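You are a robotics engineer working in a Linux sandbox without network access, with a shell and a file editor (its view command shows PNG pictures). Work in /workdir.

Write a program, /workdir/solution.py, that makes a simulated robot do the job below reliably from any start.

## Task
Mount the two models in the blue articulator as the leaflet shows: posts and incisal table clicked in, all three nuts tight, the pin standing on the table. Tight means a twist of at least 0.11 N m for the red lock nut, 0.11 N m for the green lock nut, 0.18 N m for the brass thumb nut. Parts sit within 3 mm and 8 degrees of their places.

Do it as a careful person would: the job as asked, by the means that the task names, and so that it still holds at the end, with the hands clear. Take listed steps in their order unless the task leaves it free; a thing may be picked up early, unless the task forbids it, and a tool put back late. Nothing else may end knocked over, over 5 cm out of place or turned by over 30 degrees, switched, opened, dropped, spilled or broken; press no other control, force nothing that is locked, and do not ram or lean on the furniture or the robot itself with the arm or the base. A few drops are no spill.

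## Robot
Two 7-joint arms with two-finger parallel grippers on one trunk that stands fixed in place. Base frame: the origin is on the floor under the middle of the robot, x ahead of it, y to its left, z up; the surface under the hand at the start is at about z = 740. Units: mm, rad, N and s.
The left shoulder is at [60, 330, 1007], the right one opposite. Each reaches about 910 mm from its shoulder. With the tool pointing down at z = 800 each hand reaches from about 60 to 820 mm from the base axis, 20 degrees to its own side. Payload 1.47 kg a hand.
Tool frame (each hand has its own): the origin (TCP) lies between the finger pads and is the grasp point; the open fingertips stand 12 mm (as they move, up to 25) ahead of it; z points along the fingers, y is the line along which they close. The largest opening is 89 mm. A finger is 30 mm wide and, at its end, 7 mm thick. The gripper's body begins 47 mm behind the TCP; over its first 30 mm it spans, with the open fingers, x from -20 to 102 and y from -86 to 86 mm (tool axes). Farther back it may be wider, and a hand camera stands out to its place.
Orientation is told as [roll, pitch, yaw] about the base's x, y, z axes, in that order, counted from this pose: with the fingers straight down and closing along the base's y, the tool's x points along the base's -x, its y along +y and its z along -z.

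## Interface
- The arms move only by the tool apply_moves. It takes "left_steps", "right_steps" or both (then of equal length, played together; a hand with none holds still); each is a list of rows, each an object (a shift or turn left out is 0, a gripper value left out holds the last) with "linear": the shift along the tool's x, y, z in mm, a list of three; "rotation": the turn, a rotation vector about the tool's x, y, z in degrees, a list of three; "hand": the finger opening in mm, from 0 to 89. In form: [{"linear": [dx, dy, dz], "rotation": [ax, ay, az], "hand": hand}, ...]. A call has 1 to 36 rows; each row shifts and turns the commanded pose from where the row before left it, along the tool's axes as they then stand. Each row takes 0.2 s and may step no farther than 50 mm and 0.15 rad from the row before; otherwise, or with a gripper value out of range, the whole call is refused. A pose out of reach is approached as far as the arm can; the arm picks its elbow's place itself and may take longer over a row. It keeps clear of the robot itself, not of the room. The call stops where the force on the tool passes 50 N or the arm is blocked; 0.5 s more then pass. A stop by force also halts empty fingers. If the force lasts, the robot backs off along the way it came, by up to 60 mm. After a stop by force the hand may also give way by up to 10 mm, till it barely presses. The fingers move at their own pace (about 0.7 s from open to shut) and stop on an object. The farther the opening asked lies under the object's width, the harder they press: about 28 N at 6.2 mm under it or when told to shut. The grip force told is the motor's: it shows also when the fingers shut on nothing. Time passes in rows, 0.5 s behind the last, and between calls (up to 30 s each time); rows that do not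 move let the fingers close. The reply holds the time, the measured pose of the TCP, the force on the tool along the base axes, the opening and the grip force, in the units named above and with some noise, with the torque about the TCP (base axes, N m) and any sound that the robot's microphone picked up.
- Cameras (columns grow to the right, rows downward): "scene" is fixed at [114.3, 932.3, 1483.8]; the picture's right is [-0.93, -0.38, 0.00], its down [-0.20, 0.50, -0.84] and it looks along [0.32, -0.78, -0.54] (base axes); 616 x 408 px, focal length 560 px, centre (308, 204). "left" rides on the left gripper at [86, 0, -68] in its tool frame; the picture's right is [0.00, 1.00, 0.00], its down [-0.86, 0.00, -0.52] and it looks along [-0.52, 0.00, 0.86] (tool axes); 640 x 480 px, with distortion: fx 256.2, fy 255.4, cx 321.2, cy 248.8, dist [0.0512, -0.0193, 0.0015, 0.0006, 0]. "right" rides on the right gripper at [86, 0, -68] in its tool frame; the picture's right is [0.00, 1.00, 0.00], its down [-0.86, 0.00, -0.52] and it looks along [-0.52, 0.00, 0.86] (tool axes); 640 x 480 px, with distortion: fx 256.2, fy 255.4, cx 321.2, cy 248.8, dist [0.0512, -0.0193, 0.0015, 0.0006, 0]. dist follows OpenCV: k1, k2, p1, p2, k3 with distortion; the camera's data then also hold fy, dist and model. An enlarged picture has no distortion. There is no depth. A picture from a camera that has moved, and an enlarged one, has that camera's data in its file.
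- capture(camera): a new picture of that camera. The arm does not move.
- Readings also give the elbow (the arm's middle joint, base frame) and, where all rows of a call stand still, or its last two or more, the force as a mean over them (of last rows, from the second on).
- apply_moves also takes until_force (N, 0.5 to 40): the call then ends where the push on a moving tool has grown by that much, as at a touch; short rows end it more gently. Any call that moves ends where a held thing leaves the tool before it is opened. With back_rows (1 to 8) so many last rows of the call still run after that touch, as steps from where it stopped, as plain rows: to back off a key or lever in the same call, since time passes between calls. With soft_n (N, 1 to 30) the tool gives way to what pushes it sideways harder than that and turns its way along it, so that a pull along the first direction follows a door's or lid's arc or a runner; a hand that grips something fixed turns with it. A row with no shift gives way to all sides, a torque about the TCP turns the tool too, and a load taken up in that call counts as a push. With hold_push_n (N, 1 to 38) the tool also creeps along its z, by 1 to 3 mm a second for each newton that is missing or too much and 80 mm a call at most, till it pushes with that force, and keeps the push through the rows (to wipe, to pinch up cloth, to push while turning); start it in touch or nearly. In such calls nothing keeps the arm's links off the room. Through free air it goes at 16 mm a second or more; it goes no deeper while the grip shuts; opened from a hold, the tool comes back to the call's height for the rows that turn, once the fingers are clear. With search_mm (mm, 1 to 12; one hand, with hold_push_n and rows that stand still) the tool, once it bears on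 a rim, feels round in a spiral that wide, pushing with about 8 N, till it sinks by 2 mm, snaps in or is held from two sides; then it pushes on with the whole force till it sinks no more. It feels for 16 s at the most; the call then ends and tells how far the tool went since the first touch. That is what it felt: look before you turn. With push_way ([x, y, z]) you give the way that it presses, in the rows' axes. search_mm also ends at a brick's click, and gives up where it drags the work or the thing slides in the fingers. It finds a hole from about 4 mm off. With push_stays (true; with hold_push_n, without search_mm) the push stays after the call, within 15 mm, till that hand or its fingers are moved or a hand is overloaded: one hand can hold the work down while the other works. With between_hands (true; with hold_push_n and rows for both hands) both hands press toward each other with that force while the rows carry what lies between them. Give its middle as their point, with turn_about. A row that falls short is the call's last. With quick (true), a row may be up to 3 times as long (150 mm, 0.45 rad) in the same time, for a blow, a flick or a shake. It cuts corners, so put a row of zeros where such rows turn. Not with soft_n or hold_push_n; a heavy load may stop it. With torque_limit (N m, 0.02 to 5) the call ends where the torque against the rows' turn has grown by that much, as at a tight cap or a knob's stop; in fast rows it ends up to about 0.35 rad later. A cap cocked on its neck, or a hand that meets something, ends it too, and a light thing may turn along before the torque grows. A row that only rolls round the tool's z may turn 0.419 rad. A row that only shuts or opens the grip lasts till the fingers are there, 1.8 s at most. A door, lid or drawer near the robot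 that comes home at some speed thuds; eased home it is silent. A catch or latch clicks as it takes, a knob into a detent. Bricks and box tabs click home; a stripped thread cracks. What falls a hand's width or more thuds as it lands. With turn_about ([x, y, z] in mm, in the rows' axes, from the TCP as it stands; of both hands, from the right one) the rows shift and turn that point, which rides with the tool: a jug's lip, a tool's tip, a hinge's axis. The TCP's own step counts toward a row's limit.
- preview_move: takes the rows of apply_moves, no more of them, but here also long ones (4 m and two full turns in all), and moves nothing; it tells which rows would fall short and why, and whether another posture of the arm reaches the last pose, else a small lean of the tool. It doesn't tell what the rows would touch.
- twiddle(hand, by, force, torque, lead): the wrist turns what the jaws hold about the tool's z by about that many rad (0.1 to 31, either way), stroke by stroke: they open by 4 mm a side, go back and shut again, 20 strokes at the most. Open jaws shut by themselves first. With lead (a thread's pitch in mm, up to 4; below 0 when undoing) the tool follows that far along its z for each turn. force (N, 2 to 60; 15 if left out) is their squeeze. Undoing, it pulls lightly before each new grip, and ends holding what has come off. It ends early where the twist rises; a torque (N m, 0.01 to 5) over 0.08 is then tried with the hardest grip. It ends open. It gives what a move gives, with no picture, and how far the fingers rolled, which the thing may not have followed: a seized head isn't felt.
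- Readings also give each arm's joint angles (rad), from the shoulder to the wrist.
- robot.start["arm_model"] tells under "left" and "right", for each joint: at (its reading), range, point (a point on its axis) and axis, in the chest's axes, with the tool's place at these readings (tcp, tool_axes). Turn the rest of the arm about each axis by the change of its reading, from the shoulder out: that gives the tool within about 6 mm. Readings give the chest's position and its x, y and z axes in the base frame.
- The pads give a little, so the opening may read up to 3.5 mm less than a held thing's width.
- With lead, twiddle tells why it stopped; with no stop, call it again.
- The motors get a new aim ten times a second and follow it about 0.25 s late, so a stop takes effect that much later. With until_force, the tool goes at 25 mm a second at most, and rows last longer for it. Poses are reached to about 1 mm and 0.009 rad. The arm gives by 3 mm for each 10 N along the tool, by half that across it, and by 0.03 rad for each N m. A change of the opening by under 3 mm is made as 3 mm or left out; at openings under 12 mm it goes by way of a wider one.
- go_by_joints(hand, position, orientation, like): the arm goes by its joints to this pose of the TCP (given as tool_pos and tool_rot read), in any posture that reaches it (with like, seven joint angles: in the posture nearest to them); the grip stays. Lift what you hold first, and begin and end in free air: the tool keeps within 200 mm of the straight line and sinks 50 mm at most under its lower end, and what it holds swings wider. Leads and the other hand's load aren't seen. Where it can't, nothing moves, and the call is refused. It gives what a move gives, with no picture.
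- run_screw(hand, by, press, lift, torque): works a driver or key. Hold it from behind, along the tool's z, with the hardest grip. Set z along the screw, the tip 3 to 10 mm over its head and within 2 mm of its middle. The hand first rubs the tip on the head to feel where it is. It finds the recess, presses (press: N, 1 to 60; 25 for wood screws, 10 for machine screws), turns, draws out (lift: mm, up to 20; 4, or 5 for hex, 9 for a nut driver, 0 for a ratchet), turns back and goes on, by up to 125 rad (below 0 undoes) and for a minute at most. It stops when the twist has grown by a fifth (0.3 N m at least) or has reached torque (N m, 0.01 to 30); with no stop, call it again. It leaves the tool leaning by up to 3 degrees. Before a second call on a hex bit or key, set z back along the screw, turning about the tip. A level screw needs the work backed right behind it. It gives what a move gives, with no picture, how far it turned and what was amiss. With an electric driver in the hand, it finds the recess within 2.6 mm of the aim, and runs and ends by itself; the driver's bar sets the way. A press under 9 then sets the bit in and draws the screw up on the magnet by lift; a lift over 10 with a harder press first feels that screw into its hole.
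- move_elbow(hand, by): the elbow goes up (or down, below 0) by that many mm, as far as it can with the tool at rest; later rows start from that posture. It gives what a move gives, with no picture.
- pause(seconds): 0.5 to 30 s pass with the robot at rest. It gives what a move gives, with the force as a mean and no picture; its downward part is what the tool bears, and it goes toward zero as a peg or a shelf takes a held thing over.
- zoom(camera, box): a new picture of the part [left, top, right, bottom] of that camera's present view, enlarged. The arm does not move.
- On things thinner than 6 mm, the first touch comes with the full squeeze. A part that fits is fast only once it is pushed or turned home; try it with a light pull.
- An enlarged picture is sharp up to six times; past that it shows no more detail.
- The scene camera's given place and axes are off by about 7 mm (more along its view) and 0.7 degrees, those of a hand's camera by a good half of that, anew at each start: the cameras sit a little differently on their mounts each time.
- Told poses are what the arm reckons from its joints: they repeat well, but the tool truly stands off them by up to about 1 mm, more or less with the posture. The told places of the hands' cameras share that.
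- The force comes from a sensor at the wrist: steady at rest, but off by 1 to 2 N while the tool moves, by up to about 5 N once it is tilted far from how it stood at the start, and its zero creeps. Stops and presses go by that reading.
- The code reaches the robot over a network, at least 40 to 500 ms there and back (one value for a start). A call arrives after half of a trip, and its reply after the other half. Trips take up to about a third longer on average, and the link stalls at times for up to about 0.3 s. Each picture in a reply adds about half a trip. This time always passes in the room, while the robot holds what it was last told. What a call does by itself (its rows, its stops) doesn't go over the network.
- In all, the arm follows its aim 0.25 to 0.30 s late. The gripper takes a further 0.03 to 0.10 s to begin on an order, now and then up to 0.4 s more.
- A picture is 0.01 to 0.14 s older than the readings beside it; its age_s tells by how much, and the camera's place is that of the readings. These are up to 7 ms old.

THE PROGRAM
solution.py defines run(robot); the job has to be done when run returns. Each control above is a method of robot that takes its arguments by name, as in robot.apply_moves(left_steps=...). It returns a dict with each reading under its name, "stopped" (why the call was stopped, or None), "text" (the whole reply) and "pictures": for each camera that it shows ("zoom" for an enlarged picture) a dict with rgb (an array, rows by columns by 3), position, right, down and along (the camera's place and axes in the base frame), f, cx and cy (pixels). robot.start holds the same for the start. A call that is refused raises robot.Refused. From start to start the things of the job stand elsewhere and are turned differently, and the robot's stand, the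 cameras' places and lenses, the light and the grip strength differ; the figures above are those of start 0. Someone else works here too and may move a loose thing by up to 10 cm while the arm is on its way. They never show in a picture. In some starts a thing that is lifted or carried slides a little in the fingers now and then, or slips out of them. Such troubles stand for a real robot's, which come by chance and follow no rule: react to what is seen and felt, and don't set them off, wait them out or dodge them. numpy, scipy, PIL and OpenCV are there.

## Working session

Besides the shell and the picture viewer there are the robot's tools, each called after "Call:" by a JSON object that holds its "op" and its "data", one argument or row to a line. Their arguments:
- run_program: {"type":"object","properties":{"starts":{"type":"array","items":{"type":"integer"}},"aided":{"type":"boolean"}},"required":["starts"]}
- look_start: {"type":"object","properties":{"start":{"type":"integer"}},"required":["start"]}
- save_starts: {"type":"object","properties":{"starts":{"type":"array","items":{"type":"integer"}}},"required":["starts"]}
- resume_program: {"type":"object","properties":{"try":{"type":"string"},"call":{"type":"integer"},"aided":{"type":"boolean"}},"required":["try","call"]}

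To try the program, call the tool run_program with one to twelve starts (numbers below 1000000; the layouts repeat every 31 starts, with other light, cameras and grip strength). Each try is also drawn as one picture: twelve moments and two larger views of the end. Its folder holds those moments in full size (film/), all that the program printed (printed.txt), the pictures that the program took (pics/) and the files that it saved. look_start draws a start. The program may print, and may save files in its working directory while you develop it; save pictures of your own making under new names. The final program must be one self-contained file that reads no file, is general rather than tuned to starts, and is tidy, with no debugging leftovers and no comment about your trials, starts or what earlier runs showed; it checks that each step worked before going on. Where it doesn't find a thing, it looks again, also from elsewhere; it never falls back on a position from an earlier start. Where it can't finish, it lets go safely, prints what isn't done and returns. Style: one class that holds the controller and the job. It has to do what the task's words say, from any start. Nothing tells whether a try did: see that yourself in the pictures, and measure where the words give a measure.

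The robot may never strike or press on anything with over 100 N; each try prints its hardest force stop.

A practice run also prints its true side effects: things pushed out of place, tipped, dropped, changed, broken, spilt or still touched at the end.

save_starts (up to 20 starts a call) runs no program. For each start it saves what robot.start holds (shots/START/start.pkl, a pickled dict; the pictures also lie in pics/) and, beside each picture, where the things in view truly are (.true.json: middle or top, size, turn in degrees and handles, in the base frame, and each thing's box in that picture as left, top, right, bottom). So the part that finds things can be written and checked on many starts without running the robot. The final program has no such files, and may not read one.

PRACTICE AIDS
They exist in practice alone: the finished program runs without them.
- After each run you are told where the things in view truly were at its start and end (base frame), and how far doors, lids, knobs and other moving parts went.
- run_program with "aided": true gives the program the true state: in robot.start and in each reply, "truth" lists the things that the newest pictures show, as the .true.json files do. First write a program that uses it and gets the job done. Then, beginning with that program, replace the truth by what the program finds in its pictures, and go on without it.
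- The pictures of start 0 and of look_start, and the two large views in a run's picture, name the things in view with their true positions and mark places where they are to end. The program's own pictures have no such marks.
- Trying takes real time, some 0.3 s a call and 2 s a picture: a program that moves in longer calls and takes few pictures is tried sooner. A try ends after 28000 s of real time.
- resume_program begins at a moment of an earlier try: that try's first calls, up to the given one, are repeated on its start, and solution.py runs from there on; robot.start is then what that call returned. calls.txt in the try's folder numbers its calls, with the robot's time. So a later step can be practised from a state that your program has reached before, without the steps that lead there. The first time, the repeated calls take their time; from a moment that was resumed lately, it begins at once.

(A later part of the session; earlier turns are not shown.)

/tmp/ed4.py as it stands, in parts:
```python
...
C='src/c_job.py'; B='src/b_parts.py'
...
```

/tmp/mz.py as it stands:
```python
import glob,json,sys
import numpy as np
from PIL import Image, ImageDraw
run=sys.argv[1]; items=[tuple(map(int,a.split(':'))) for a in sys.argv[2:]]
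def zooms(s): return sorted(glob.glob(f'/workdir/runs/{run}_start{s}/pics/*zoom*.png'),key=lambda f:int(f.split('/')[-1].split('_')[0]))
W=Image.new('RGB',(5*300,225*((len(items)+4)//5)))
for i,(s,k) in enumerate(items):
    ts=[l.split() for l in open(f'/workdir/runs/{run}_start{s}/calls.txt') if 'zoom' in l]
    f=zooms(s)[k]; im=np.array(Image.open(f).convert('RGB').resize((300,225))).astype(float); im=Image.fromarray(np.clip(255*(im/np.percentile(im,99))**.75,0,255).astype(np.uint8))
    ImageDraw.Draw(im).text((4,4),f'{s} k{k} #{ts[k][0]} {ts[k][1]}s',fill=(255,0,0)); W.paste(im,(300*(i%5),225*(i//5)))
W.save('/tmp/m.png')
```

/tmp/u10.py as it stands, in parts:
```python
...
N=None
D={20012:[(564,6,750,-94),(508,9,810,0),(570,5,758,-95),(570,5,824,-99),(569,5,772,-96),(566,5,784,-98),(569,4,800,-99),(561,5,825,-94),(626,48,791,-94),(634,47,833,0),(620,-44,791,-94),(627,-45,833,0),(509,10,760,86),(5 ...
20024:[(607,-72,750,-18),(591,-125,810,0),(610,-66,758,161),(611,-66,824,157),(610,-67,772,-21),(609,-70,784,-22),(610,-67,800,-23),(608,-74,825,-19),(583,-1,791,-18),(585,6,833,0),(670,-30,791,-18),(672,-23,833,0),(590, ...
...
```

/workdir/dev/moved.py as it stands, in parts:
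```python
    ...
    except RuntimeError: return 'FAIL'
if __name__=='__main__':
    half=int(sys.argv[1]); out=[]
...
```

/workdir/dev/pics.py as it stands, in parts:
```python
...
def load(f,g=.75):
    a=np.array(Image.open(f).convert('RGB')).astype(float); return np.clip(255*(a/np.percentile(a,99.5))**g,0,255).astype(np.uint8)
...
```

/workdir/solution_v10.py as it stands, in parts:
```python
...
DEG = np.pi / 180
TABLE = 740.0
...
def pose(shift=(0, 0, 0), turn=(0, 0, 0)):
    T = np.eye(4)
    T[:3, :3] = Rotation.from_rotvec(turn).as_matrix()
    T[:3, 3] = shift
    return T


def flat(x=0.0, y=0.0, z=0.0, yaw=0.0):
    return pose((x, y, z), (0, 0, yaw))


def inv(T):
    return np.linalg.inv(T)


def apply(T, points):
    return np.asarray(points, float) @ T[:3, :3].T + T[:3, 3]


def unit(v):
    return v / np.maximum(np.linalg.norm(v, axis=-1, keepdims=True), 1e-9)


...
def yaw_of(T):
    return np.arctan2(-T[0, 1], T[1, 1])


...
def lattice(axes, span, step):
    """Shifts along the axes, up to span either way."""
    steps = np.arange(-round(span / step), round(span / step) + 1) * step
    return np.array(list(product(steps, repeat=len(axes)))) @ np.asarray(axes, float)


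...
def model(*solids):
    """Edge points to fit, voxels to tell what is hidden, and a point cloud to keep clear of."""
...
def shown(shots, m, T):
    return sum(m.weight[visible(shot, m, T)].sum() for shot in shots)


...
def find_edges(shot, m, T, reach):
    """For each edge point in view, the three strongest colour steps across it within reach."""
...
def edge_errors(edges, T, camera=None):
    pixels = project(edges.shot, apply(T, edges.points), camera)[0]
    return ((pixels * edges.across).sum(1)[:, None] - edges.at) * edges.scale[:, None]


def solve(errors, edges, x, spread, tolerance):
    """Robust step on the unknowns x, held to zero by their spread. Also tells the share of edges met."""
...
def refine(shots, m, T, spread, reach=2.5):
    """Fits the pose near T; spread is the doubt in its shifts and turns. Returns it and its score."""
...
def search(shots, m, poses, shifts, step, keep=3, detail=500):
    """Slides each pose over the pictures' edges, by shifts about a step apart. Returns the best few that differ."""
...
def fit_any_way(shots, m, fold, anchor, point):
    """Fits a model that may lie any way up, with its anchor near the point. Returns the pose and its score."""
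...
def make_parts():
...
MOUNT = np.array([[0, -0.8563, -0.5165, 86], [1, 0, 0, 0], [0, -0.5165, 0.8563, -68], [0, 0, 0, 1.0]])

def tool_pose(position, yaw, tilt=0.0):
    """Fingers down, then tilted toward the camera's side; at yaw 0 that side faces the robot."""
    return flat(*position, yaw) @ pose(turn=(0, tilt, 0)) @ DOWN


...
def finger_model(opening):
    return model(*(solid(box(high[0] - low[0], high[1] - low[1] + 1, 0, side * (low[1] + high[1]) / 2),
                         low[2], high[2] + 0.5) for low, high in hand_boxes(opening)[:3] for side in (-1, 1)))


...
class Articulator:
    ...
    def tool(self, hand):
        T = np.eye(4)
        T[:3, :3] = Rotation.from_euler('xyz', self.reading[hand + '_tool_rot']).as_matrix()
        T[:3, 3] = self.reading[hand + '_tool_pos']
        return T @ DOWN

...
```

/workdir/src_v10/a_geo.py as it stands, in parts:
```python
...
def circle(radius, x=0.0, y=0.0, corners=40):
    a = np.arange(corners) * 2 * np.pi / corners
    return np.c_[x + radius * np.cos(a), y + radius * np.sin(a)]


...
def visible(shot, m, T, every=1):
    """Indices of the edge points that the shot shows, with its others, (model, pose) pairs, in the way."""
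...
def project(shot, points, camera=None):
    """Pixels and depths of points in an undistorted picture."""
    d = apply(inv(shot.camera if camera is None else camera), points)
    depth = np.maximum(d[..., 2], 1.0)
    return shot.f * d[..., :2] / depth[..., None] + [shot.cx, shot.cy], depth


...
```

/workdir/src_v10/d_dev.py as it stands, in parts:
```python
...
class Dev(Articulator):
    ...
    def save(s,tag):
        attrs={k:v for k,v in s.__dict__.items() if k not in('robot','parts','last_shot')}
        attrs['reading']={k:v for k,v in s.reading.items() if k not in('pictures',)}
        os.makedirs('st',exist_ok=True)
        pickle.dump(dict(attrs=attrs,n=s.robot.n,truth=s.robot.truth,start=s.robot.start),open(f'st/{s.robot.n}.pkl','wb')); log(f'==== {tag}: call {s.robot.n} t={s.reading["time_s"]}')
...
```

```bash
cd /workdir && python3 - <<'E'
s=open('/tmp/u9.py').read(); t=open('/tmp/u10.py').read()
head=s[:s.index('\nD={')+1]
open('/tmp/u10.py','w').write(head+t[t.index('D={20012'):])
E
python3 /tmp/u10.py; python3 /tmp/mz.py 060 20034:49 20034:50 20034:51 20034:52 20034:53 20034:59 20034:61 20034:64 20034:65 20034:71 20034:76 20034:77 20034:83 20034:89 20034:95 20034:101 20034:102 20034:108 20034:114 20034:120 20034:126 20034:132 20034:138 20034:144 20034:150 20034:156 20034:162 20034:168 20034:174 20034:180 20034:186 20034:192 20034:198 20034:199 20034:205
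```

```text
20012 worst 1.9 mm (upper model), 5 deg (white plate) not listed: []
20024 worst 2.2 mm (brass nut), 5 deg (upper model) not listed: []
20025 worst 1.4 mm (brass nut), 6 deg (upper model) not listed: ['incisal table']
20026 worst 1.1 mm (brass nut), 5 deg (white plate) not listed: []
20027 worst 1.9 mm (upper arm), 6 deg (white plate) not listed: ['black plate', 'bite record', 'green nut', 'red nut', 'brass nut']
20028 worst 1.2 mm (pin), 5 deg (upper model) not listed: []
20029 worst 2.3 mm (upper arm), 5 deg (white plate) not listed: []
20030 worst 1.4 mm (upper arm), 4 deg (white plate) not listed: []
20031 worst 1.5 mm (red post), 5 deg (white plate) not listed: []
20032 worst 2.0 mm (brass nut), 5 deg (upper model) not listed: []
20033 worst 1.9 mm (pin), 5 deg (upper model) not listed: []
20034 worst 1.2 mm (brass nut), 5 deg (white plate) not listed: []
20035 worst 1.6 mm (pin), 5 deg (white plate) not listed: ['incisal table', 'green nut', 'brass nut']
```

View /tmp/m.png

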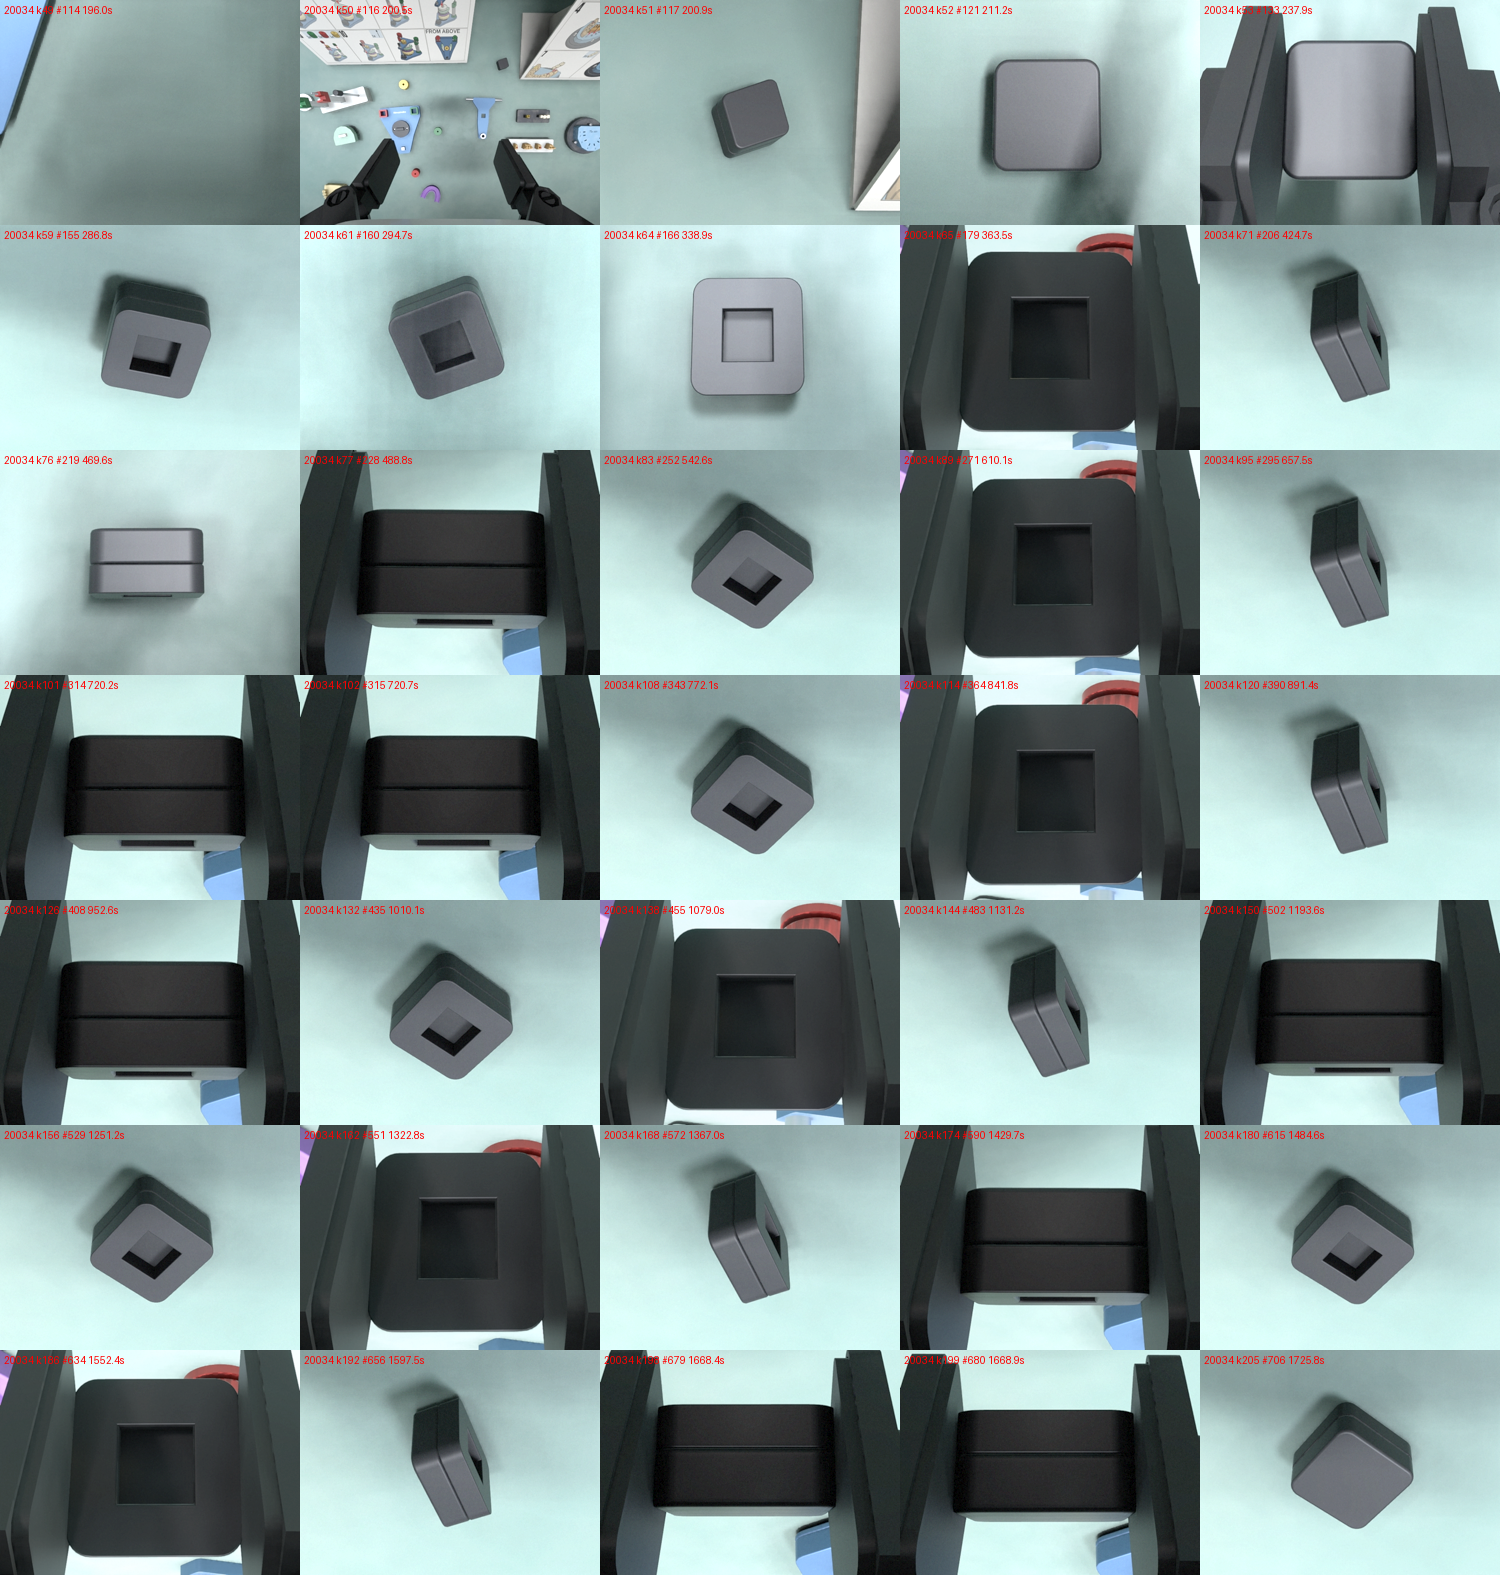

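```bash
cd /workdir && cat src/a_geo.py
```

```text
"""Mounts the two dental models in the blue articulator, step by step as its leaflet shows.

Parts are found by colour in pictures from the hand cameras and measured by fitting edge models
to enlarged pictures. Poses are 4 x 4 matrices; units are mm, rad and N.
"""
from contextlib import suppress
from functools import cache, partial
from itertools import islice, product
from types import SimpleNamespace

import cv2
import numpy as np
from scipy import ndimage
from scipy.interpolate import CubicSpline
from scipy.spatial import cKDTree
from scipy.spatial.transform import Rotation

DEG = np.pi / 180
TABLE = 740.0
VOXEL = 0.5


# ---------------------------------------------------------------- poses

def pose(shift=(0, 0, 0), turn=(0, 0, 0)):
    T = np.eye(4)
    T[:3, :3] = Rotation.from_rotvec(turn).as_matrix()
    T[:3, 3] = shift
    return T


def flat(x=0.0, y=0.0, z=0.0, yaw=0.0):
    return pose((x, y, z), (0, 0, yaw))


def inv(T):
    return np.linalg.inv(T)


def apply(T, points):
    return np.asarray(points, float) @ T[:3, :3].T + T[:3, 3]


def unit(v):
    return v / np.maximum(np.linalg.norm(v, axis=-1, keepdims=True), 1e-9)


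def turn_of(T):
    return Rotation.from_matrix(T[:3, :3]).as_rotvec()


def yaw_of(T):
    return np.arctan2(-T[0, 1], T[1, 1])


def upright(T):
    """The pose that a part would have there if it stood flat on the table."""
    return flat(*T[:2, 3], TABLE, yaw_of(T))


def lean_of(T):
    return np.arccos(np.clip(T[2, 2], -1, 1))


def standing(T):
    return lean_of(T) < 4 * DEG and T[2, 3] < TABLE + 2


def tumbled(T):
    return lean_of(T) > 10 * DEG


def wrap(angle, period=2 * np.pi):
    return (angle + period / 2) % period - period / 2


def raised(T, height):
    return pose((0, 0, height)) @ T


def about(T, point, turn):
    """T turned about a point, both given in the base frame."""
    return pose(point, turn) @ pose(-np.asarray(point)) @ T


def gap(A, B):
    """Distance and angle between two poses."""
    return np.linalg.norm(A[:3, 3] - B[:3, 3]), np.linalg.norm(turn_of(inv(A) @ B))


def lattice(axes, span, step):
    """Shifts along the axes, up to span either way."""
    steps = np.arange(-round(span / step), round(span / step) + 1) * step
    return np.array(list(product(steps, repeat=len(axes)))) @ np.asarray(axes, float)


def attitudes(fold, spacing):
    """Evenly spread turns of a thing that looks the same at fold turns about its z (0: at any)."""
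    count, steps = int(4 * np.pi / spacing ** 2), int(2 * np.pi / spacing / fold) if fold else 1
    return [flat(yaw=2.39996 * k) @ pose(turn=(np.arccos(1 - (2 * k + 1) / count), 0, 0))
            @ flat(yaw=2 * np.pi * step / steps / max(fold, 1)) for k in range(count) for step in range(steps)]


def between(A, B, step=40.0, turn=0.13):
    """Evenly spaced poses on the straight way from A to B, without A."""
    distance, angle = gap(A, B)
    count = int(np.ceil(max(distance / step, angle / turn, 1e-3)))
    shift, twist = B[:3, 3] - A[:3, 3], turn_of(inv(A) @ B)
    return [pose(shift * k / count) @ A @ pose(turn=twist * k / count) for k in range(1, count + 1)]


# ---------------------------------------------------------------- edge models

def circle(radius, x=0.0, y=0.0, corners=40):
    a = np.arange(corners) * 2 * np.pi / corners
    return np.c_[x + radius * np.cos(a), y + radius * np.sin(a)]


def rounded(corners, radii):
    corners, out = np.array(corners, float), []
    for a, b, c, r in zip(np.roll(corners, 1, 0), corners, np.roll(corners, -1, 0),
                          np.broadcast_to(radii, len(corners))):
        if r <= 0:
            out.append(b)
            continue
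        u, v = unit(a - b), unit(c - b)
        half = np.arccos(u @ v) / 2
        middle, arc = b + unit(u + v) * r / np.sin(half), np.pi - 2 * half
        first, last = b + u * r / np.tan(half) - middle, b + v * r / np.tan(half) - middle
        out += [middle + (first * np.sin((1 - t) * arc) + last * np.sin(t * arc)) / np.sin(arc)
                for t in np.linspace(0, 1, 5 if arc > 0.7 else 2)]
    return np.array(out)


def box(width, depth, x=0.0, y=0.0, radius=0.0):
    return rounded(np.array([[1, -1], [1, 1], [-1, 1], [-1, -1]]) * [width / 2, depth / 2] + [x, y], radius)


def mirrored(half, radii):
    return rounded(np.r_[half, np.array(half)[::-1] * [-1, 1]], radii + radii[::-1])


def solid(low, z0, z1, high=None, cut=False, show='tbs', at=np.eye(4), weight=1.0):
    """A prism or frustum, or a hole if cut. show picks its edges: top, bottom, sides, and those seen from underneath."""
    return SimpleNamespace(low=low, high=low if high is None else high, z0=z0, z1=z1, cut=cut,
                           show=show, at=at, weight=weight)


def solid_edges(s, spacing=1.3):
    """Points along a solid's edges, each with its tangent and the normals of its two faces."""
    n = len(s.low)
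    low, high = np.c_[s.low, np.full(n, s.z0)], np.c_[s.high, np.full(n, s.z1)]
    low_next, high_next, up = np.roll(low, -1, 0), np.roll(high, -1, 0), np.tile([0, 0, 1.0], (n, 1))
    side = unit(np.cross(low_next - low, high - low)) * (-1 if s.cut else 1)
    before, always = np.roll(side, 1, 0), np.ones(n, bool)
    kinds = {'t': (high, high_next, side, up, side + up, always),
             'b': (low, low_next, side, -up, side + up, always),
             'u': (low, low_next, -up, -up, side - up, always),
             's': (low, high, side, before, side + before, (side * before).sum(1) < 0.6)}
    a, b, face1, face2, out, sharp = (np.concatenate(c) for c in zip(*(kinds[k] for k in s.show)))
    length = np.linalg.norm(b - a, axis=1)
    counts = np.maximum(1, np.round(length / spacing)).astype(int)
    i = np.repeat(np.arange(len(a)), counts)
    t = np.concatenate([(np.arange(k) + 0.5) / k for k in counts])[:, None]
    R = s.at[:3, :3].T
    return (apply(s.at, a[i] * (1 - t) + b[i] * t), unit(b - a)[i] @ R, face1[i] @ R, face2[i] @ R,
            unit(out)[i] @ R, sharp[i], s.weight * np.minimum(length / counts / spacing, 1)[i])


def model(*solids):
    """Edge points to fit, voxels to tell what is hidden, and a point cloud to keep clear of."""
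    m = SimpleNamespace()
    m.points, m.tangent, m.face1, m.face2, m.out, m.sharp, m.weight = (
        np.concatenate(c) for c in zip(*(solid_edges(s) for s in solids if s.show)))
    m.corners = np.concatenate([apply(s.at, np.c_[ring, np.full(len(ring), z)]) for s in solids
                                if not s.cut for ring, z in ((s.low, s.z0), (s.high, s.z1))])
    m.low, m.high = m.corners.min(0), m.corners.max(0)
    m.middle, m.radius = (m.low + m.high) / 2, np.linalg.norm(m.high - m.low) / 2
    m.voxels = np.zeros(np.ceil((m.high - m.low) / VOXEL).astype(int), bool)
    for s in solids:
        origin = np.r_[s.low, s.high].min(0)
        size = np.ceil((np.r_[s.low, s.high].max(0) - origin) * 4).astype(int) + 1
        for z in np.arange(s.z0 + 0.15, s.z1, 0.4):
            ring = s.low + (s.high - s.low) * (z - s.z0) / (s.z1 - s.z0)
            mask = np.zeros(size[::-1], np.uint8)
            cv2.fillPoly(mask, [np.round((ring - origin) * 4).astype(np.int32)], 1)
            if not s.cut:
                mask = cv2.erode(mask, np.ones((3, 3), np.uint8), borderValue=0)
            xy = np.argwhere(mask.T) / 4 + origin
            cells = np.floor((apply(s.at, np.c_[xy, np.full(len(xy), z)]) - m.low) / VOXEL).astype(int)
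            cells = cells[((cells >= 0) & (cells < m.voxels.shape)).all(1)]
            m.voxels[tuple(cells.T)] = not s.cut
    skin = np.argwhere(m.voxels & ~ndimage.binary_erosion(m.voxels))
    m.cloud = m.low + (skin[np.unique(skin // 9, axis=0, return_index=True)[1]] + 0.5) * VOXEL
    return m


def blocked(m, points, eye):
    """Which of the points the model hides from the eye, all in the model's own frame."""
    ray = unit(eye - points)
    ray[np.abs(ray) < 1e-6] = 1e-6
    a, b = (m.low - points) / ray, (m.high - points) / ray
    enter = np.maximum(np.minimum(a, b).max(1), 0)
    leave = np.minimum(np.maximum(a, b).min(1), np.linalg.norm(eye - points, axis=1))
    hidden, k = np.zeros(len(points), bool), np.flatnonzero(leave > enter)
    if len(k):
        inside = (leave - enter)[k, None]
        t = enter[k, None] + inside * np.linspace(0, 1, int(inside.max() / 0.9) + 2)
        cells = ((points[k, None] + t[..., None] * ray[k, None] - m.low) / VOXEL).astype(int)
        cells = np.clip(cells, 0, np.array(m.voxels.shape) - 1)
        hidden[k] = m.voxels[cells[..., 0], cells[..., 1], cells[..., 2]].any(1)
    return hidden


def visible(shot, m, T, every=1):
    """Indices of the edge points that the shot shows, with its others, (model, pose) pairs, in the way."""
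    eye = apply(inv(T), shot.camera[:3, 3])
    ray = unit(eye - m.points)
    facing1, facing2 = (ray * m.face1).sum(1), (ray * m.face2).sum(1)
    drawn = np.where(m.sharp, np.maximum(facing1, facing2) > 0.05, facing1 * facing2 < 0)
    k = np.flatnonzero(drawn & (np.abs((ray * m.tangent).sum(1)) < 0.95))[::every]
    k = k[~blocked(m, m.points[k] + 0.7 * m.out[k], eye)]
    for other, at in shot.others:
        k = k[~blocked(other, apply(inv(at) @ T, m.points[k] + 0.7 * m.out[k]), apply(inv(at), shot.camera[:3, 3]))]
    return k


def shown(shots, m, T):
    return sum(m.weight[visible(shot, m, T)].sum() for shot in shots)


# ---------------------------------------------------------------- fitting models to pictures

def project(shot, points, camera=None):
    """Pixels and depths of points in an undistorted picture."""
    d = apply(inv(shot.camera if camera is None else camera), points)
    depth = np.maximum(d[..., 2], 1.0)
    return shot.f * d[..., :2] / depth[..., None] + [shot.cx, shot.cy], depth


def sample(image, pixels):
    pixels = pixels.astype(np.float32)
    return cv2.remap(image, pixels[..., 0], pixels[..., 1], cv2.INTER_LINEAR, borderMode=cv2.BORDER_REPLICATE)


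def find_edges(shot, m, T, reach):
    """For each edge point in view, the three strongest colour steps across it within reach."""
    k = visible(shot, m, T)
    pixels, depth = project(shot, apply(T, m.points[k]))
    inside = (pixels > 4).all(1) & (pixels < np.array(shot.image.shape[1::-1]) - 5).all(1)
    k, pixels, scale = k[inside], pixels[inside], depth[inside] / shot.f
    if len(k) < 12:
        return None
    along = unit(project(shot, apply(T, m.points[k] + 0.2 * m.tangent[k]))[0] - pixels)
    across = along[:, ::-1] * [1, -1]
    length = int(np.ceil(reach / np.median(scale))) + 3
    s = np.arange(-length, length + 1.0)
    line = pixels[:, None] + s[:, None] * across[:, None]
    profile = np.mean([sample(shot.image, line + a * along[:, None]) for a in (-3, -1.5, 0, 1.5, 3)], 0)
    step = np.linalg.norm(profile[:, 2:] - profile[:, :-2], axis=2)
    step /= np.sqrt(np.linalg.norm(profile.mean(1), axis=1) + 30)[:, None]
    a, b, c = step[:, :-2], step[:, 1:-1], step[:, 2:]
    peak = np.where((b >= a) & (b > c), b, 0)
    row, best = np.arange(len(k))[:, None], np.argsort(-peak, 1)[:, :3]
    fine = np.clip(0.5 * (a - c)[row, best] / np.minimum((a - 2 * b + c)[row, best], -1e-6), -0.5, 0.5)
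    g = peak[row, best]
    return SimpleNamespace(shot=shot, points=m.points[k], weight=m.weight[k], across=across, scale=scale,
                           at=(pixels * across).sum(1)[:, None] + s[2:-2][best] + fine,
                           strength=g ** 2 / (g ** 2 + 0.2) * np.sqrt(g / np.maximum(g[:, :1], 1e-6)))


def edge_errors(edges, T, camera=None):
    pixels = project(edges.shot, apply(T, edges.points), camera)[0]
    return ((pixels * edges.across).sum(1)[:, None] - edges.at) * edges.scale[:, None]


def solve(errors, edges, x, spread, tolerance):
    """Robust step on the unknowns x, held to zero by their spread. Also tells the share of edges met."""
    now = errors(x)
    slope = np.stack([(errors(x + 1e-3 * d) - now)[:, 0] / 1e-3 for d in np.diag(spread)], 1)
    strength, weight = np.concatenate([e.strength for e in edges]), np.concatenate([e.weight for e in edges])
    row, step = np.arange(len(now)), np.zeros(len(x))
    for _ in range(10):
        match = strength / (1 + ((now + (slope @ step)[:, None]) / tolerance) ** 2) ** 2
        best = match.argmax(1)
        w = match[row, best] * weight / 0.4 ** 2
        step = -np.linalg.solve(slope.T @ (slope * w[:, None]) + np.eye(len(x)),
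                                slope.T @ (w * now[row, best]) + x / spread)
    return x + step * spread, match[row, best] @ weight / weight.sum()


def refine(shots, m, T, spread, reach=2.5):
    """Fits the pose near T; spread is the doubt in its shifts and turns. Returns it and its score."""
    def moved(x):
        return T @ pose(m.middle) @ pose(x[:3], x[3:]) @ pose(-m.middle)

    x, score = np.zeros(6), 0.0
    finest = max(0.7, 2.2 * project(shots[0], apply(T, m.middle))[1] / shots[0].f)
    for width in np.maximum([reach, 0.6 * reach, 0.4 * reach, 0, 0], finest):
        edges = list(filter(None, (find_edges(shot, m, moved(x), width) for shot in shots)))
        if not edges:
            return T, 0.0
        x, score = solve(lambda y: np.concatenate([edge_errors(e, moved(y)) for e in edges]), edges, x,
                         np.array(spread), 0.4 * width)
    return moved(x), score


def edge_maps(shot, shrink):
    """How clearly an edge of each of eight directions passes near each pixel of the shrunk picture."""
    image = cv2.resize(shot.image, None, fx=shrink, fy=shrink, interpolation=cv2.INTER_AREA)
    dx, dy = cv2.Sobel(image, -1, 1, 0) / 4, cv2.Sobel(image, -1, 0, 1) / 4
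    level = np.linalg.norm(cv2.blur(image, (3, 3)), axis=2) + 30
    steps = [np.linalg.norm(dx * np.cos(a) + dy * np.sin(a), axis=2) for a in np.arange(8) * np.pi / 8]
    maps = []
    for k in range(8):
        g = np.maximum(steps[k] - 1.3 * steps[k - 4], 0) ** 2 / level
        g = g / (g + 0.6)
        maps.append(0.5 * (cv2.GaussianBlur(g, (0, 0), 0.8) + cv2.dilate(g, np.ones((3, 3), np.uint8))))
    return np.pad(maps, ((0, 0), (1, 1), (1, 1)))


def search(shots, m, poses, shifts, step, keep=3, detail=500):
    """Slides each pose over the pictures' edges, by shifts about a step apart. Returns the best few that differ."""
    shrinks = [min(1.0, 1.3 * project(shot, apply(poses[0], m.middle))[1] / shot.f / step) for shot in shots]
    layers, found = [(shot, shrink, edge_maps(shot, shrink)) for shot, shrink in zip(shots, shrinks)], []
    for T in poses:
        met, total = np.zeros(len(shifts)), 0.0
        for shot, shrink, maps in layers:
            k = visible(shot, m, T, 1 + len(m.points) // detail)
            points = apply(T, m.points[k])
            along = project(shot, apply(T, m.points[k] + 0.2 * m.tangent[k]))[0] - project(shot, points)[0]
            direction = np.round(np.arctan2(along[:, 0], -along[:, 1]) * 8 / np.pi).astype(int) % 8
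            pixels = ((project(shot, points + shifts[:, None])[0] + 0.5) * shrink + 1).astype(int)
            u, v = np.clip(pixels[..., 0], 0, maps.shape[2] - 1), np.clip(pixels[..., 1], 0, maps.shape[1] - 1)
            met, total = met + maps[direction, v, u] @ m.weight[k], total + m.weight[k].sum()
        if total > 3:
            found.append((met.max() / total ** 0.7, pose(shifts[met.argmax()]) @ T))
    best = []
    for _, T in sorted(found, key=lambda f: -f[0]):
        if len(best) < keep and all(np.dot(gap(T, B), [1, m.radius]) > 4 * step for B in best):
            best.append(T)
    return best


def fit_any_way(shots, m, fold, anchor, point):
    """Fits a model that may lie any way up, with its anchor near the point. Returns the pose and its score."""
    def anchored(T):
        return pose(point - apply(T, anchor)) @ T

    def polished(T):
        near = [about(T, apply(T, m.middle), turn) for turn in lattice(space, 0.08, 0.08)]
        for T in search(shots, m, near, lattice(space, step, step / 2), step / 2, 1, 250):
            for reach in (step, 1.5):
                T, score = refine(shots, m, T, (3, 3, 3, 0.1, 0.1, 0.1 if fold else 1e-4), reach)
            if apply(T, m.cloud)[:, 2].min() > TABLE - 4:
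                return score * shown(shots, m, T) ** 0.3, T, score
        return 0.0, T, 0.0

    step, space = max(1.5, m.radius / 14), np.eye(3)
    poses = [T for T in map(anchored, attitudes(fold, 11 * DEG)) if apply(T, m.cloud)[:, 2].min() > TABLE - 14]
    poses = [anchored(T) for shot in (shots[0], shots[-1])
             for T in search([shot], m, poses, lattice(shot.camera[:3, :2].T, 7, step), step, 150, 250)]
    level = [anchored(flat(yaw=yaw * DEG)) for yaw in range(0, 360 // fold if fold else 1, 10)]
    shifts = lattice(space, 9, step)
    starts = search(shots, m, poses, shifts, step, 16, 250) + search(shots, m, level, shifts, step, 4, 250)
    best = max(map(polished, starts or level), key=lambda fit: fit[0])
    overturned = [about(best[1], apply(best[1], m.cloud.mean(0)), np.pi * axis) for axis in best[1][:3, :2].T]
    return max([best, *map(polished, overturned)], key=lambda fit: fit[0])[1:]


# ---------------------------------------------------------------- wide views of the table

CELL = 3.0
GRID = np.stack(np.meshgrid(np.arange(180, 1000, CELL), np.arange(-660, 540, CELL), indexing='ij'), -1)

# Lowest and highest brightness, redness and blueness, as logarithms of their ratio to the table's.
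COLOURS = {'table': ((-0.7, -0.08, -0.07), (0.2, 0.07, 0.06)), 'blue': ((-1.2, -0.5, 0.17), (0.6, 0.0, 0.7)),
           'white': ((0.12, 0.07, -0.04), (1.5, 0.24, 0.13)), 'black': ((-2.5, 0.05, -0.01), (-0.1, 0.26, 0.18)),
           'yellow': ((-1.4, 0.09, -1.5), (1.2, 0.55, -0.06)), 'purple': ((-1.2, 0.2, 0.25), (0.7, 1.0, 1.2)),
           'mint': ((0.17, -0.09, -0.11), (0.9, 0.08, 0.05)), 'green': ((-1.8, -1.5, -1.2), (0.4, -0.08, -0.09)),
           'red': ((-1.8, 0.34, -0.25), (0.6, 2.5, 0.22))}


def from_above(view, image, height):
    """The image laid onto the grid at a height over the table; zero where the view doesn't reach."""
    pixels, depth = project(view, np.dstack([GRID, np.full(GRID.shape[:2], TABLE + height)]))
    seen = (pixels > 1).all(2) & (pixels < np.array(image.shape[1::-1]) - 2).all(2) & (depth > 50)
    return (sample(image.astype(np.float32), pixels).T * seen.T).T


def tones(view):
    """Each pixel's colour relative to that of the table near it, which takes out light and colour cast."""
    def smooth(image, width):
        small = cv2.resize(image.astype(np.float32), None, fx=0.25, fy=0.25, interpolation=cv2.INTER_AREA)
        return cv2.resize(cv2.GaussianBlur(small, (0, 0), width / 4), image.shape[1::-1])

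    red, green, blue = np.log(view.image + 4).transpose(2, 0, 1)
    tone = np.dstack([(red + green + blue) / 3, red - green, blue - green])
    ahead = from_above(view, tone, 0)[(GRID[..., 0] < 760) & (np.abs(GRID[..., 1]) < 450)]
    table = usual = np.median(ahead[ahead[:, 0] > np.log(45)], 0)
    for width, tolerance in ((60, 0.6), (35, 0.35), (22, 0.2)):
        weight = np.exp(-(((tone - table)[..., 0] / tolerance) ** 2 + ((tone - usual)[..., 1] / 0.05) ** 2
                          + ((tone - usual)[..., 2] / 0.04) ** 2) / 2)
        table = (smooth(tone * weight[..., None], width) + 0.1 * table) / (smooth(weight, width)[..., None] + 0.1)
    return tone - table


def painted(view, colour):
    low, high = COLOURS[colour]
    return ((view.tones > low) & (view.tones < high)).all(2)


def spots(view, m, colour, fold):
    """The two likeliest places of a part, with their scores: its colour within its outline and table round it."""
    height = 0.7 * np.percentile(m.cloud[:, 2], 90)
    inner, outer = (from_above(view, painted(view, c), height) for c in (colour, 'table'))
    outline = (m.low[:2] + np.argwhere(m.voxels.any(2))[::3] * VOXEL) @ np.eye(2, 3)
    half = int(np.linalg.norm(outline, axis=1).max() / CELL) + 8
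    yaws, scores = np.arange(0, 360 / fold if fold else 1, 10) * DEG, []
    for yaw in yaws:
        inside = np.zeros((2 * half + 1,) * 2, bool)
        inside[tuple(np.round(apply(flat(yaw=yaw), outline)[:, :2] / CELL).astype(int).T + half)] = True
        ring = np.abs(ndimage.distance_transform_edt(~inside) * CELL - 10) < 5
        scores.append(cv2.filter2D(inner, -1, inside / inside.sum()) * cv2.filter2D(outer, -1, ring / ring.sum()) ** 2)
    best, turn, found = np.max(scores, 0), np.argmax(scores, 0), []
    for _ in range(2):
        cell = np.unravel_index(best.argmax(), best.shape)
        found.append((best[cell], flat(*GRID[cell], TABLE, yaws[turn[cell]])))
        best[np.linalg.norm(GRID - GRID[cell], axis=2) < half * CELL] = 0
    return found


def cover(view, mask, known, value):
    """Paints over the (model, pose) pairs in a mask of the view."""
    mask = mask.astype(np.uint8)
    for m, T in known:
        hull = cv2.convexHull(project(view, apply(T, m.corners))[0].round().astype(np.int32))
        cv2.polylines(cv2.fillConvexPoly(mask, hull, value), [hull], True, value, 9)
    return mask


def lumps(views, colour, alike, cloud):
    """Middles and sizes of what has this colour in most views, apart from the (model, pose) pairs alike and the cloud."""
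    levels = np.arange(3, 125, 4)
    masks = [cover(view, painted(view, colour), alike, 0) for view in views]
    votes = sum(np.dstack([from_above(view, mask, level) for level in levels]) for view, mask in zip(views, masks))
    cells = np.argwhere(votes > max(1.4, 0.6 * len(views) - 0.4))
    points = np.c_[GRID[cells[:, 0], cells[:, 1]], TABLE + levels[cells[:, 2]]]
    free, filled = cKDTree(cloud).query(points)[0] > 5.5, np.zeros(votes.shape, bool)
    filled[tuple(cells[free].T)] = True
    labels, weights = ndimage.label(filled)[0][tuple(cells.T)], votes[tuple(cells.T)] ** 6
    points[:, 2] -= np.interp(points[:, 2] - TABLE, (30, 60), (6, 0))  # seen from above, low things seem to reach higher
    return [(np.average(points[labels == k], 0, weights[labels == k]), (labels == k).sum())
            for k in np.unique(labels[free]) if (labels == k).sum() > 8]


def relief(views, known):
    """Points on whatever else stands on the table; known are the (model, pose) pairs to leave out.

    Space is empty where a view sees table through it. Wide things are taken for leaflets that lean back.
    Next to the robot, where the fingers hide patches of the table, only its edge counts.
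    """
    levels = np.arange(0, 55, 6)
    empty = np.zeros(GRID.shape[:2] + levels.shape, bool)
    for view in views:
        even = ndimage.morphological_gradient(view.tones[..., 0], 3) < 0.13
        bare = cover(view, ndimage.binary_opening(painted(view, 'table') & even, np.ones((9, 9))), known, 1)
        empty |= np.dstack([from_above(view, bare, level) > 0.5 for level in levels])
    taken = ndimage.binary_opening(~empty[..., 0], np.ones((3, 3)))
    taken &= (GRID[..., 0] > 360) | (taken.mean(1, keepdims=True) > 0.8)
    heights = ndimage.maximum_filter(taken * 6.0 * np.cumprod(~empty, 2).sum(2), 7) * taken
    heights = ndimage.grey_closing(heights, 7)
    wide = ndimage.maximum_filter(ndimage.minimum_filter(taken, 31), 31) & (GRID[..., 0] > 500)
    behind = np.zeros(GRID.shape[1])
    for row in range(len(GRID)):
        behind = (behind + CELL) * wide[row]
        heights[row] = np.where(wide[row], 1.38 * behind + 3, heights[row])
    heights, places = heights[::2, ::2], GRID[::2, ::2]
    lowest = ndimage.minimum_filter(heights, 3)
    layers = [(heights > z) & (lowest < z) for z in range(3, 300, 9)]
    return np.concatenate([np.c_[places[heights > 0], TABLE + heights[heights > 0]]] + [
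        np.c_[places[wall], np.full(wall.sum(), TABLE + 3.0 + 9 * k)] for k, wall in enumerate(layers)])
```

```bash
cd /workdir && python3 /tmp/mz.py 060 20025:-1 20025:-2 20025:-3 20027:-1 20027:-2 20027:-3 20027:-4 20035:-1 20035:-2 20035:-3 20024:74 20024:97 20024:117 20027:81 20027:119 20033:121 20035:116 20034:72 20034:73 20034:74 20034:75 20034:193 20034:194 20034:195 20034:196
```

```text
(no output)
```

View /tmp/m.png

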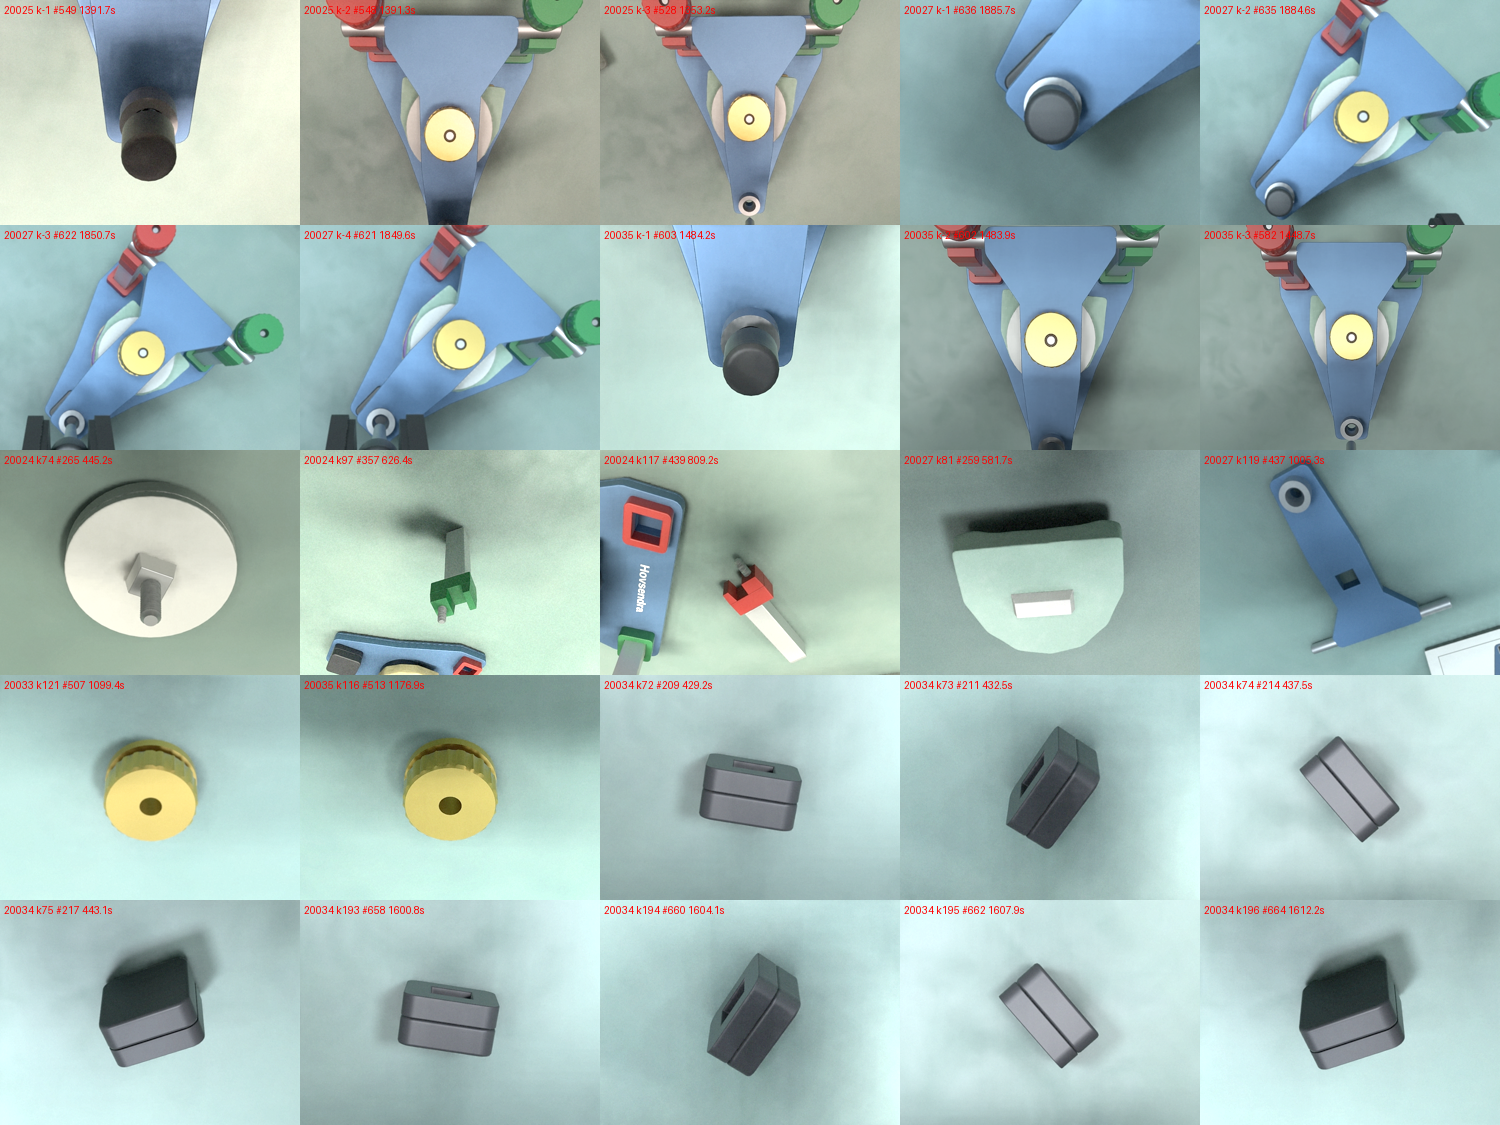

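```bash
cd /workdir && cat runs/060_start20034/pics/$(ls runs/060_start20034/pics | grep 'zoom.*json' | head -1); ls runs/060_start20034/pics | head -5; cat > /tmp/t1.py <<'E'
import sys,glob,json,re,pickle,importlib.util
spec=importlib.util.spec_from_file_location('v10','/workdir/solution_v10.py'); S=importlib.util.module_from_spec(spec); sys.modules['v10']=S; spec.loader.exec_module(S)
from v10 import *
from PIL import Image
def zooms(r): return sorted(glob.glob(f'/workdir/runs/{r}/pics/*zoom*.json'),key=lambda f:int(re.match(r'\d+',f.split('/')[-1])[0]))
def shot(r,k,mount=MOUNT):
    f=zooms(r)[k]; d=json.load(open(f)); C=np.eye(4); C[:3,:3]=np.stack([d['right'],d['down'],d['along']],1); C[:3,3]=d['position']
    T=C@inv(MOUNT); T[:3,:3]=Rotation.from_matrix(T[:3,:3]).as_matrix()
    im=np.array(Image.open(f[:-5]+'.png').convert('RGB')).astype(np.float32)
    return SimpleNamespace(tool=T,camera=T@mount,f=d['f'],cx=d['cx'],cy=d['cy'],image=cv2.GaussianBlur(im,(0,0),1.0),others=[(finger_model(89),T)])
def calib(r,ks,F):
    frame=make_parts()['frame'].model; shots=[]
    for k in ks:
        s=shot(r,k); T=max((refine([s],frame,T,(3,3,5,.015,.015,.1),3) for T in search([s],frame,[F],lattice(np.eye(3)[:2],18,2),2)),key=lambda f:f[1])[0]
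        s.seen,sc=refine([s],frame,T,(3,3,5,.02,.02,.02)); s.edges=find_edges(s,frame,s.seen,.8); shots+=[s]*int(sc>.4)
    start=flat(*shots[0].seen[:2,3],TABLE,yaw_of(shots[0].seen))
    def errors(x): return np.concatenate([edge_errors(s.edges,start@flat(*x[6:10]),pose(x[10+3*k:13+3*k])@s.tool@MOUNT@pose(x[:3],x[3:6])) for k,s in enumerate(shots)])
    spread=np.r_[4,4,5,.008,.008,.008,20,20,.2,.1,np.full(3*len(shots),.25)]; x=np.zeros(len(spread))
    for tol in (15,5,1.5,.5,.3): x,sc=solve(errors,[s.edges for s in shots],x,spread,tol)
    print(len(shots),'score',round(sc,2),x[:6].round(3)); return MOUNT@pose(x[:3],x[3:6])
if __name__=='__main__':
    r='060_start20034'; F=flat(613,-139,750.5,-85*DEG)@pose((0,6.5,-10.5))
    M=[calib(r,range(5,10),F),calib(r,range(10,15),F)]; pickle.dump(M,open('/tmp/mounts.pkl','wb'))
    P=make_parts()['incisal table']
    for k0 in (59,71,95,120,144,168,192):
        shots=[shot(r,k,M[1]) for k in range(k0,k0+5)]
        A=[np.eye(3)-np.outer(d,d) for d in (unit(s.camera[:3,:3]@[(320-s.cx)/s.f,(240-s.cy)/s.f,1]) for s in shots)]
        point=np.linalg.solve(sum(A),sum(a@s.camera[:3,3] for a,s in zip(A,shots)))
        shots.sort(key=lambda s:unit(point-s.camera[:3,3])[2])
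        T,sc=fit_any_way(shots,P.model,P.fold,P.head,point)
        print(k0,point.round(1),'z axis',T[:3,2].round(2),'mid',apply(T,P.model.middle).round(1),round(sc,3),round(shown(shots,P.model,T)),flush=True)
        pickle.dump((point,T),open(f'/tmp/tb{k0}.pkl','wb'))
E
OMP_NUM_THREADS=1 timeout 560 python3 /tmp/t1.py
```

```text
{"position": [418.8, 149.9, 1120.1], "right": [-0.0022, -1.0, -0.0019], "down": [-0.9974, 0.0021, 0.0723], "along": [-0.0723, 0.0021, -0.9974], "f": 257.4, "cx": 322.4, "cy": 251.3, "age_s": 0.038}000_left.json
000_left.png
000_right.json
000_right.png
000_scene.json
5 score 0.69 [ 9.720e-01  4.018e+00 -2.317e+00 -2.000e-03 -1.000e-03 -1.000e-03]
5 score 0.77 [ 4.329e+00  2.912e+00  3.573e+00 -3.000e-03 -1.000e-03  2.000e-03]
59 [472.8   6.2 745.8] z axis [ 0.01  0.01 -1.  ] mid [472.2   6.9 748. ] 0.649 796
71 [407.1 -95.8 754.2] z axis [ 0.49 -0.87 -0.02] mid [407.1 -95.9 754.3] 0.588 552
95 [408.1 -97.1 753.5] z axis [-0.48  0.88 -0.  ] mid [408.1 -97.3 754.3] 0.557 564
120 [407.9 -97.2 752.7] z axis [ 0.46 -0.89  0.  ] mid [407.9 -97.6 754.4] 0.583 541
144 [408.3 -98.  753.9] z axis [ 0.51 -0.86 -0.01] mid [408.  -98.4 754.6] 0.537 547
168 [407.6 -96.7 753.7] z axis [ 0.51 -0.86 -0.02] mid [407.5 -96.9 754.2] 0.553 549
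192 [407.1 -97.2 753.4] z axis [ 0.49 -0.87 -0.02] mid [406.8 -97.2 754.3] 0.531 548
```

```bash
cd /workdir && cat > /tmp/t2.py <<'E'
import sys; sys.path.insert(0,'/tmp')
from t1 import *
r='060_start20034'; M=pickle.load(open('/tmp/mounts.pkl','rb')); m=make_parts()['incisal table'].model
rows=[]
for k0 in (71,95):
    shots=[shot(r,k,M[1]) for k in range(k0,k0+5)]; point,T=pickle.load(open(f'/tmp/tb{k0}.pkl','rb')); row=[]
    for s in shots:
        im=s.image.copy(); im=np.clip(255*(im/np.percentile(im,99))**.6,0,255).astype(np.uint8)
        for u,v in project(s,apply(T,m.points[visible(s,m,T)]))[0]: cv2.circle(im,(int(u),int(v)),1,(255,0,0),-1)
        c=project(s,apply(T,m.middle))[0].astype(int); row.append(cv2.getRectSubPix(im,(320,320),tuple(map(float,c))))
    rows.append(np.hstack(row))
Image.fromarray(np.vstack(rows)).save('/tmp/m.png')
E
OMP_NUM_THREADS=1 python3 /tmp/t2.py
```

```text
(no output)
```

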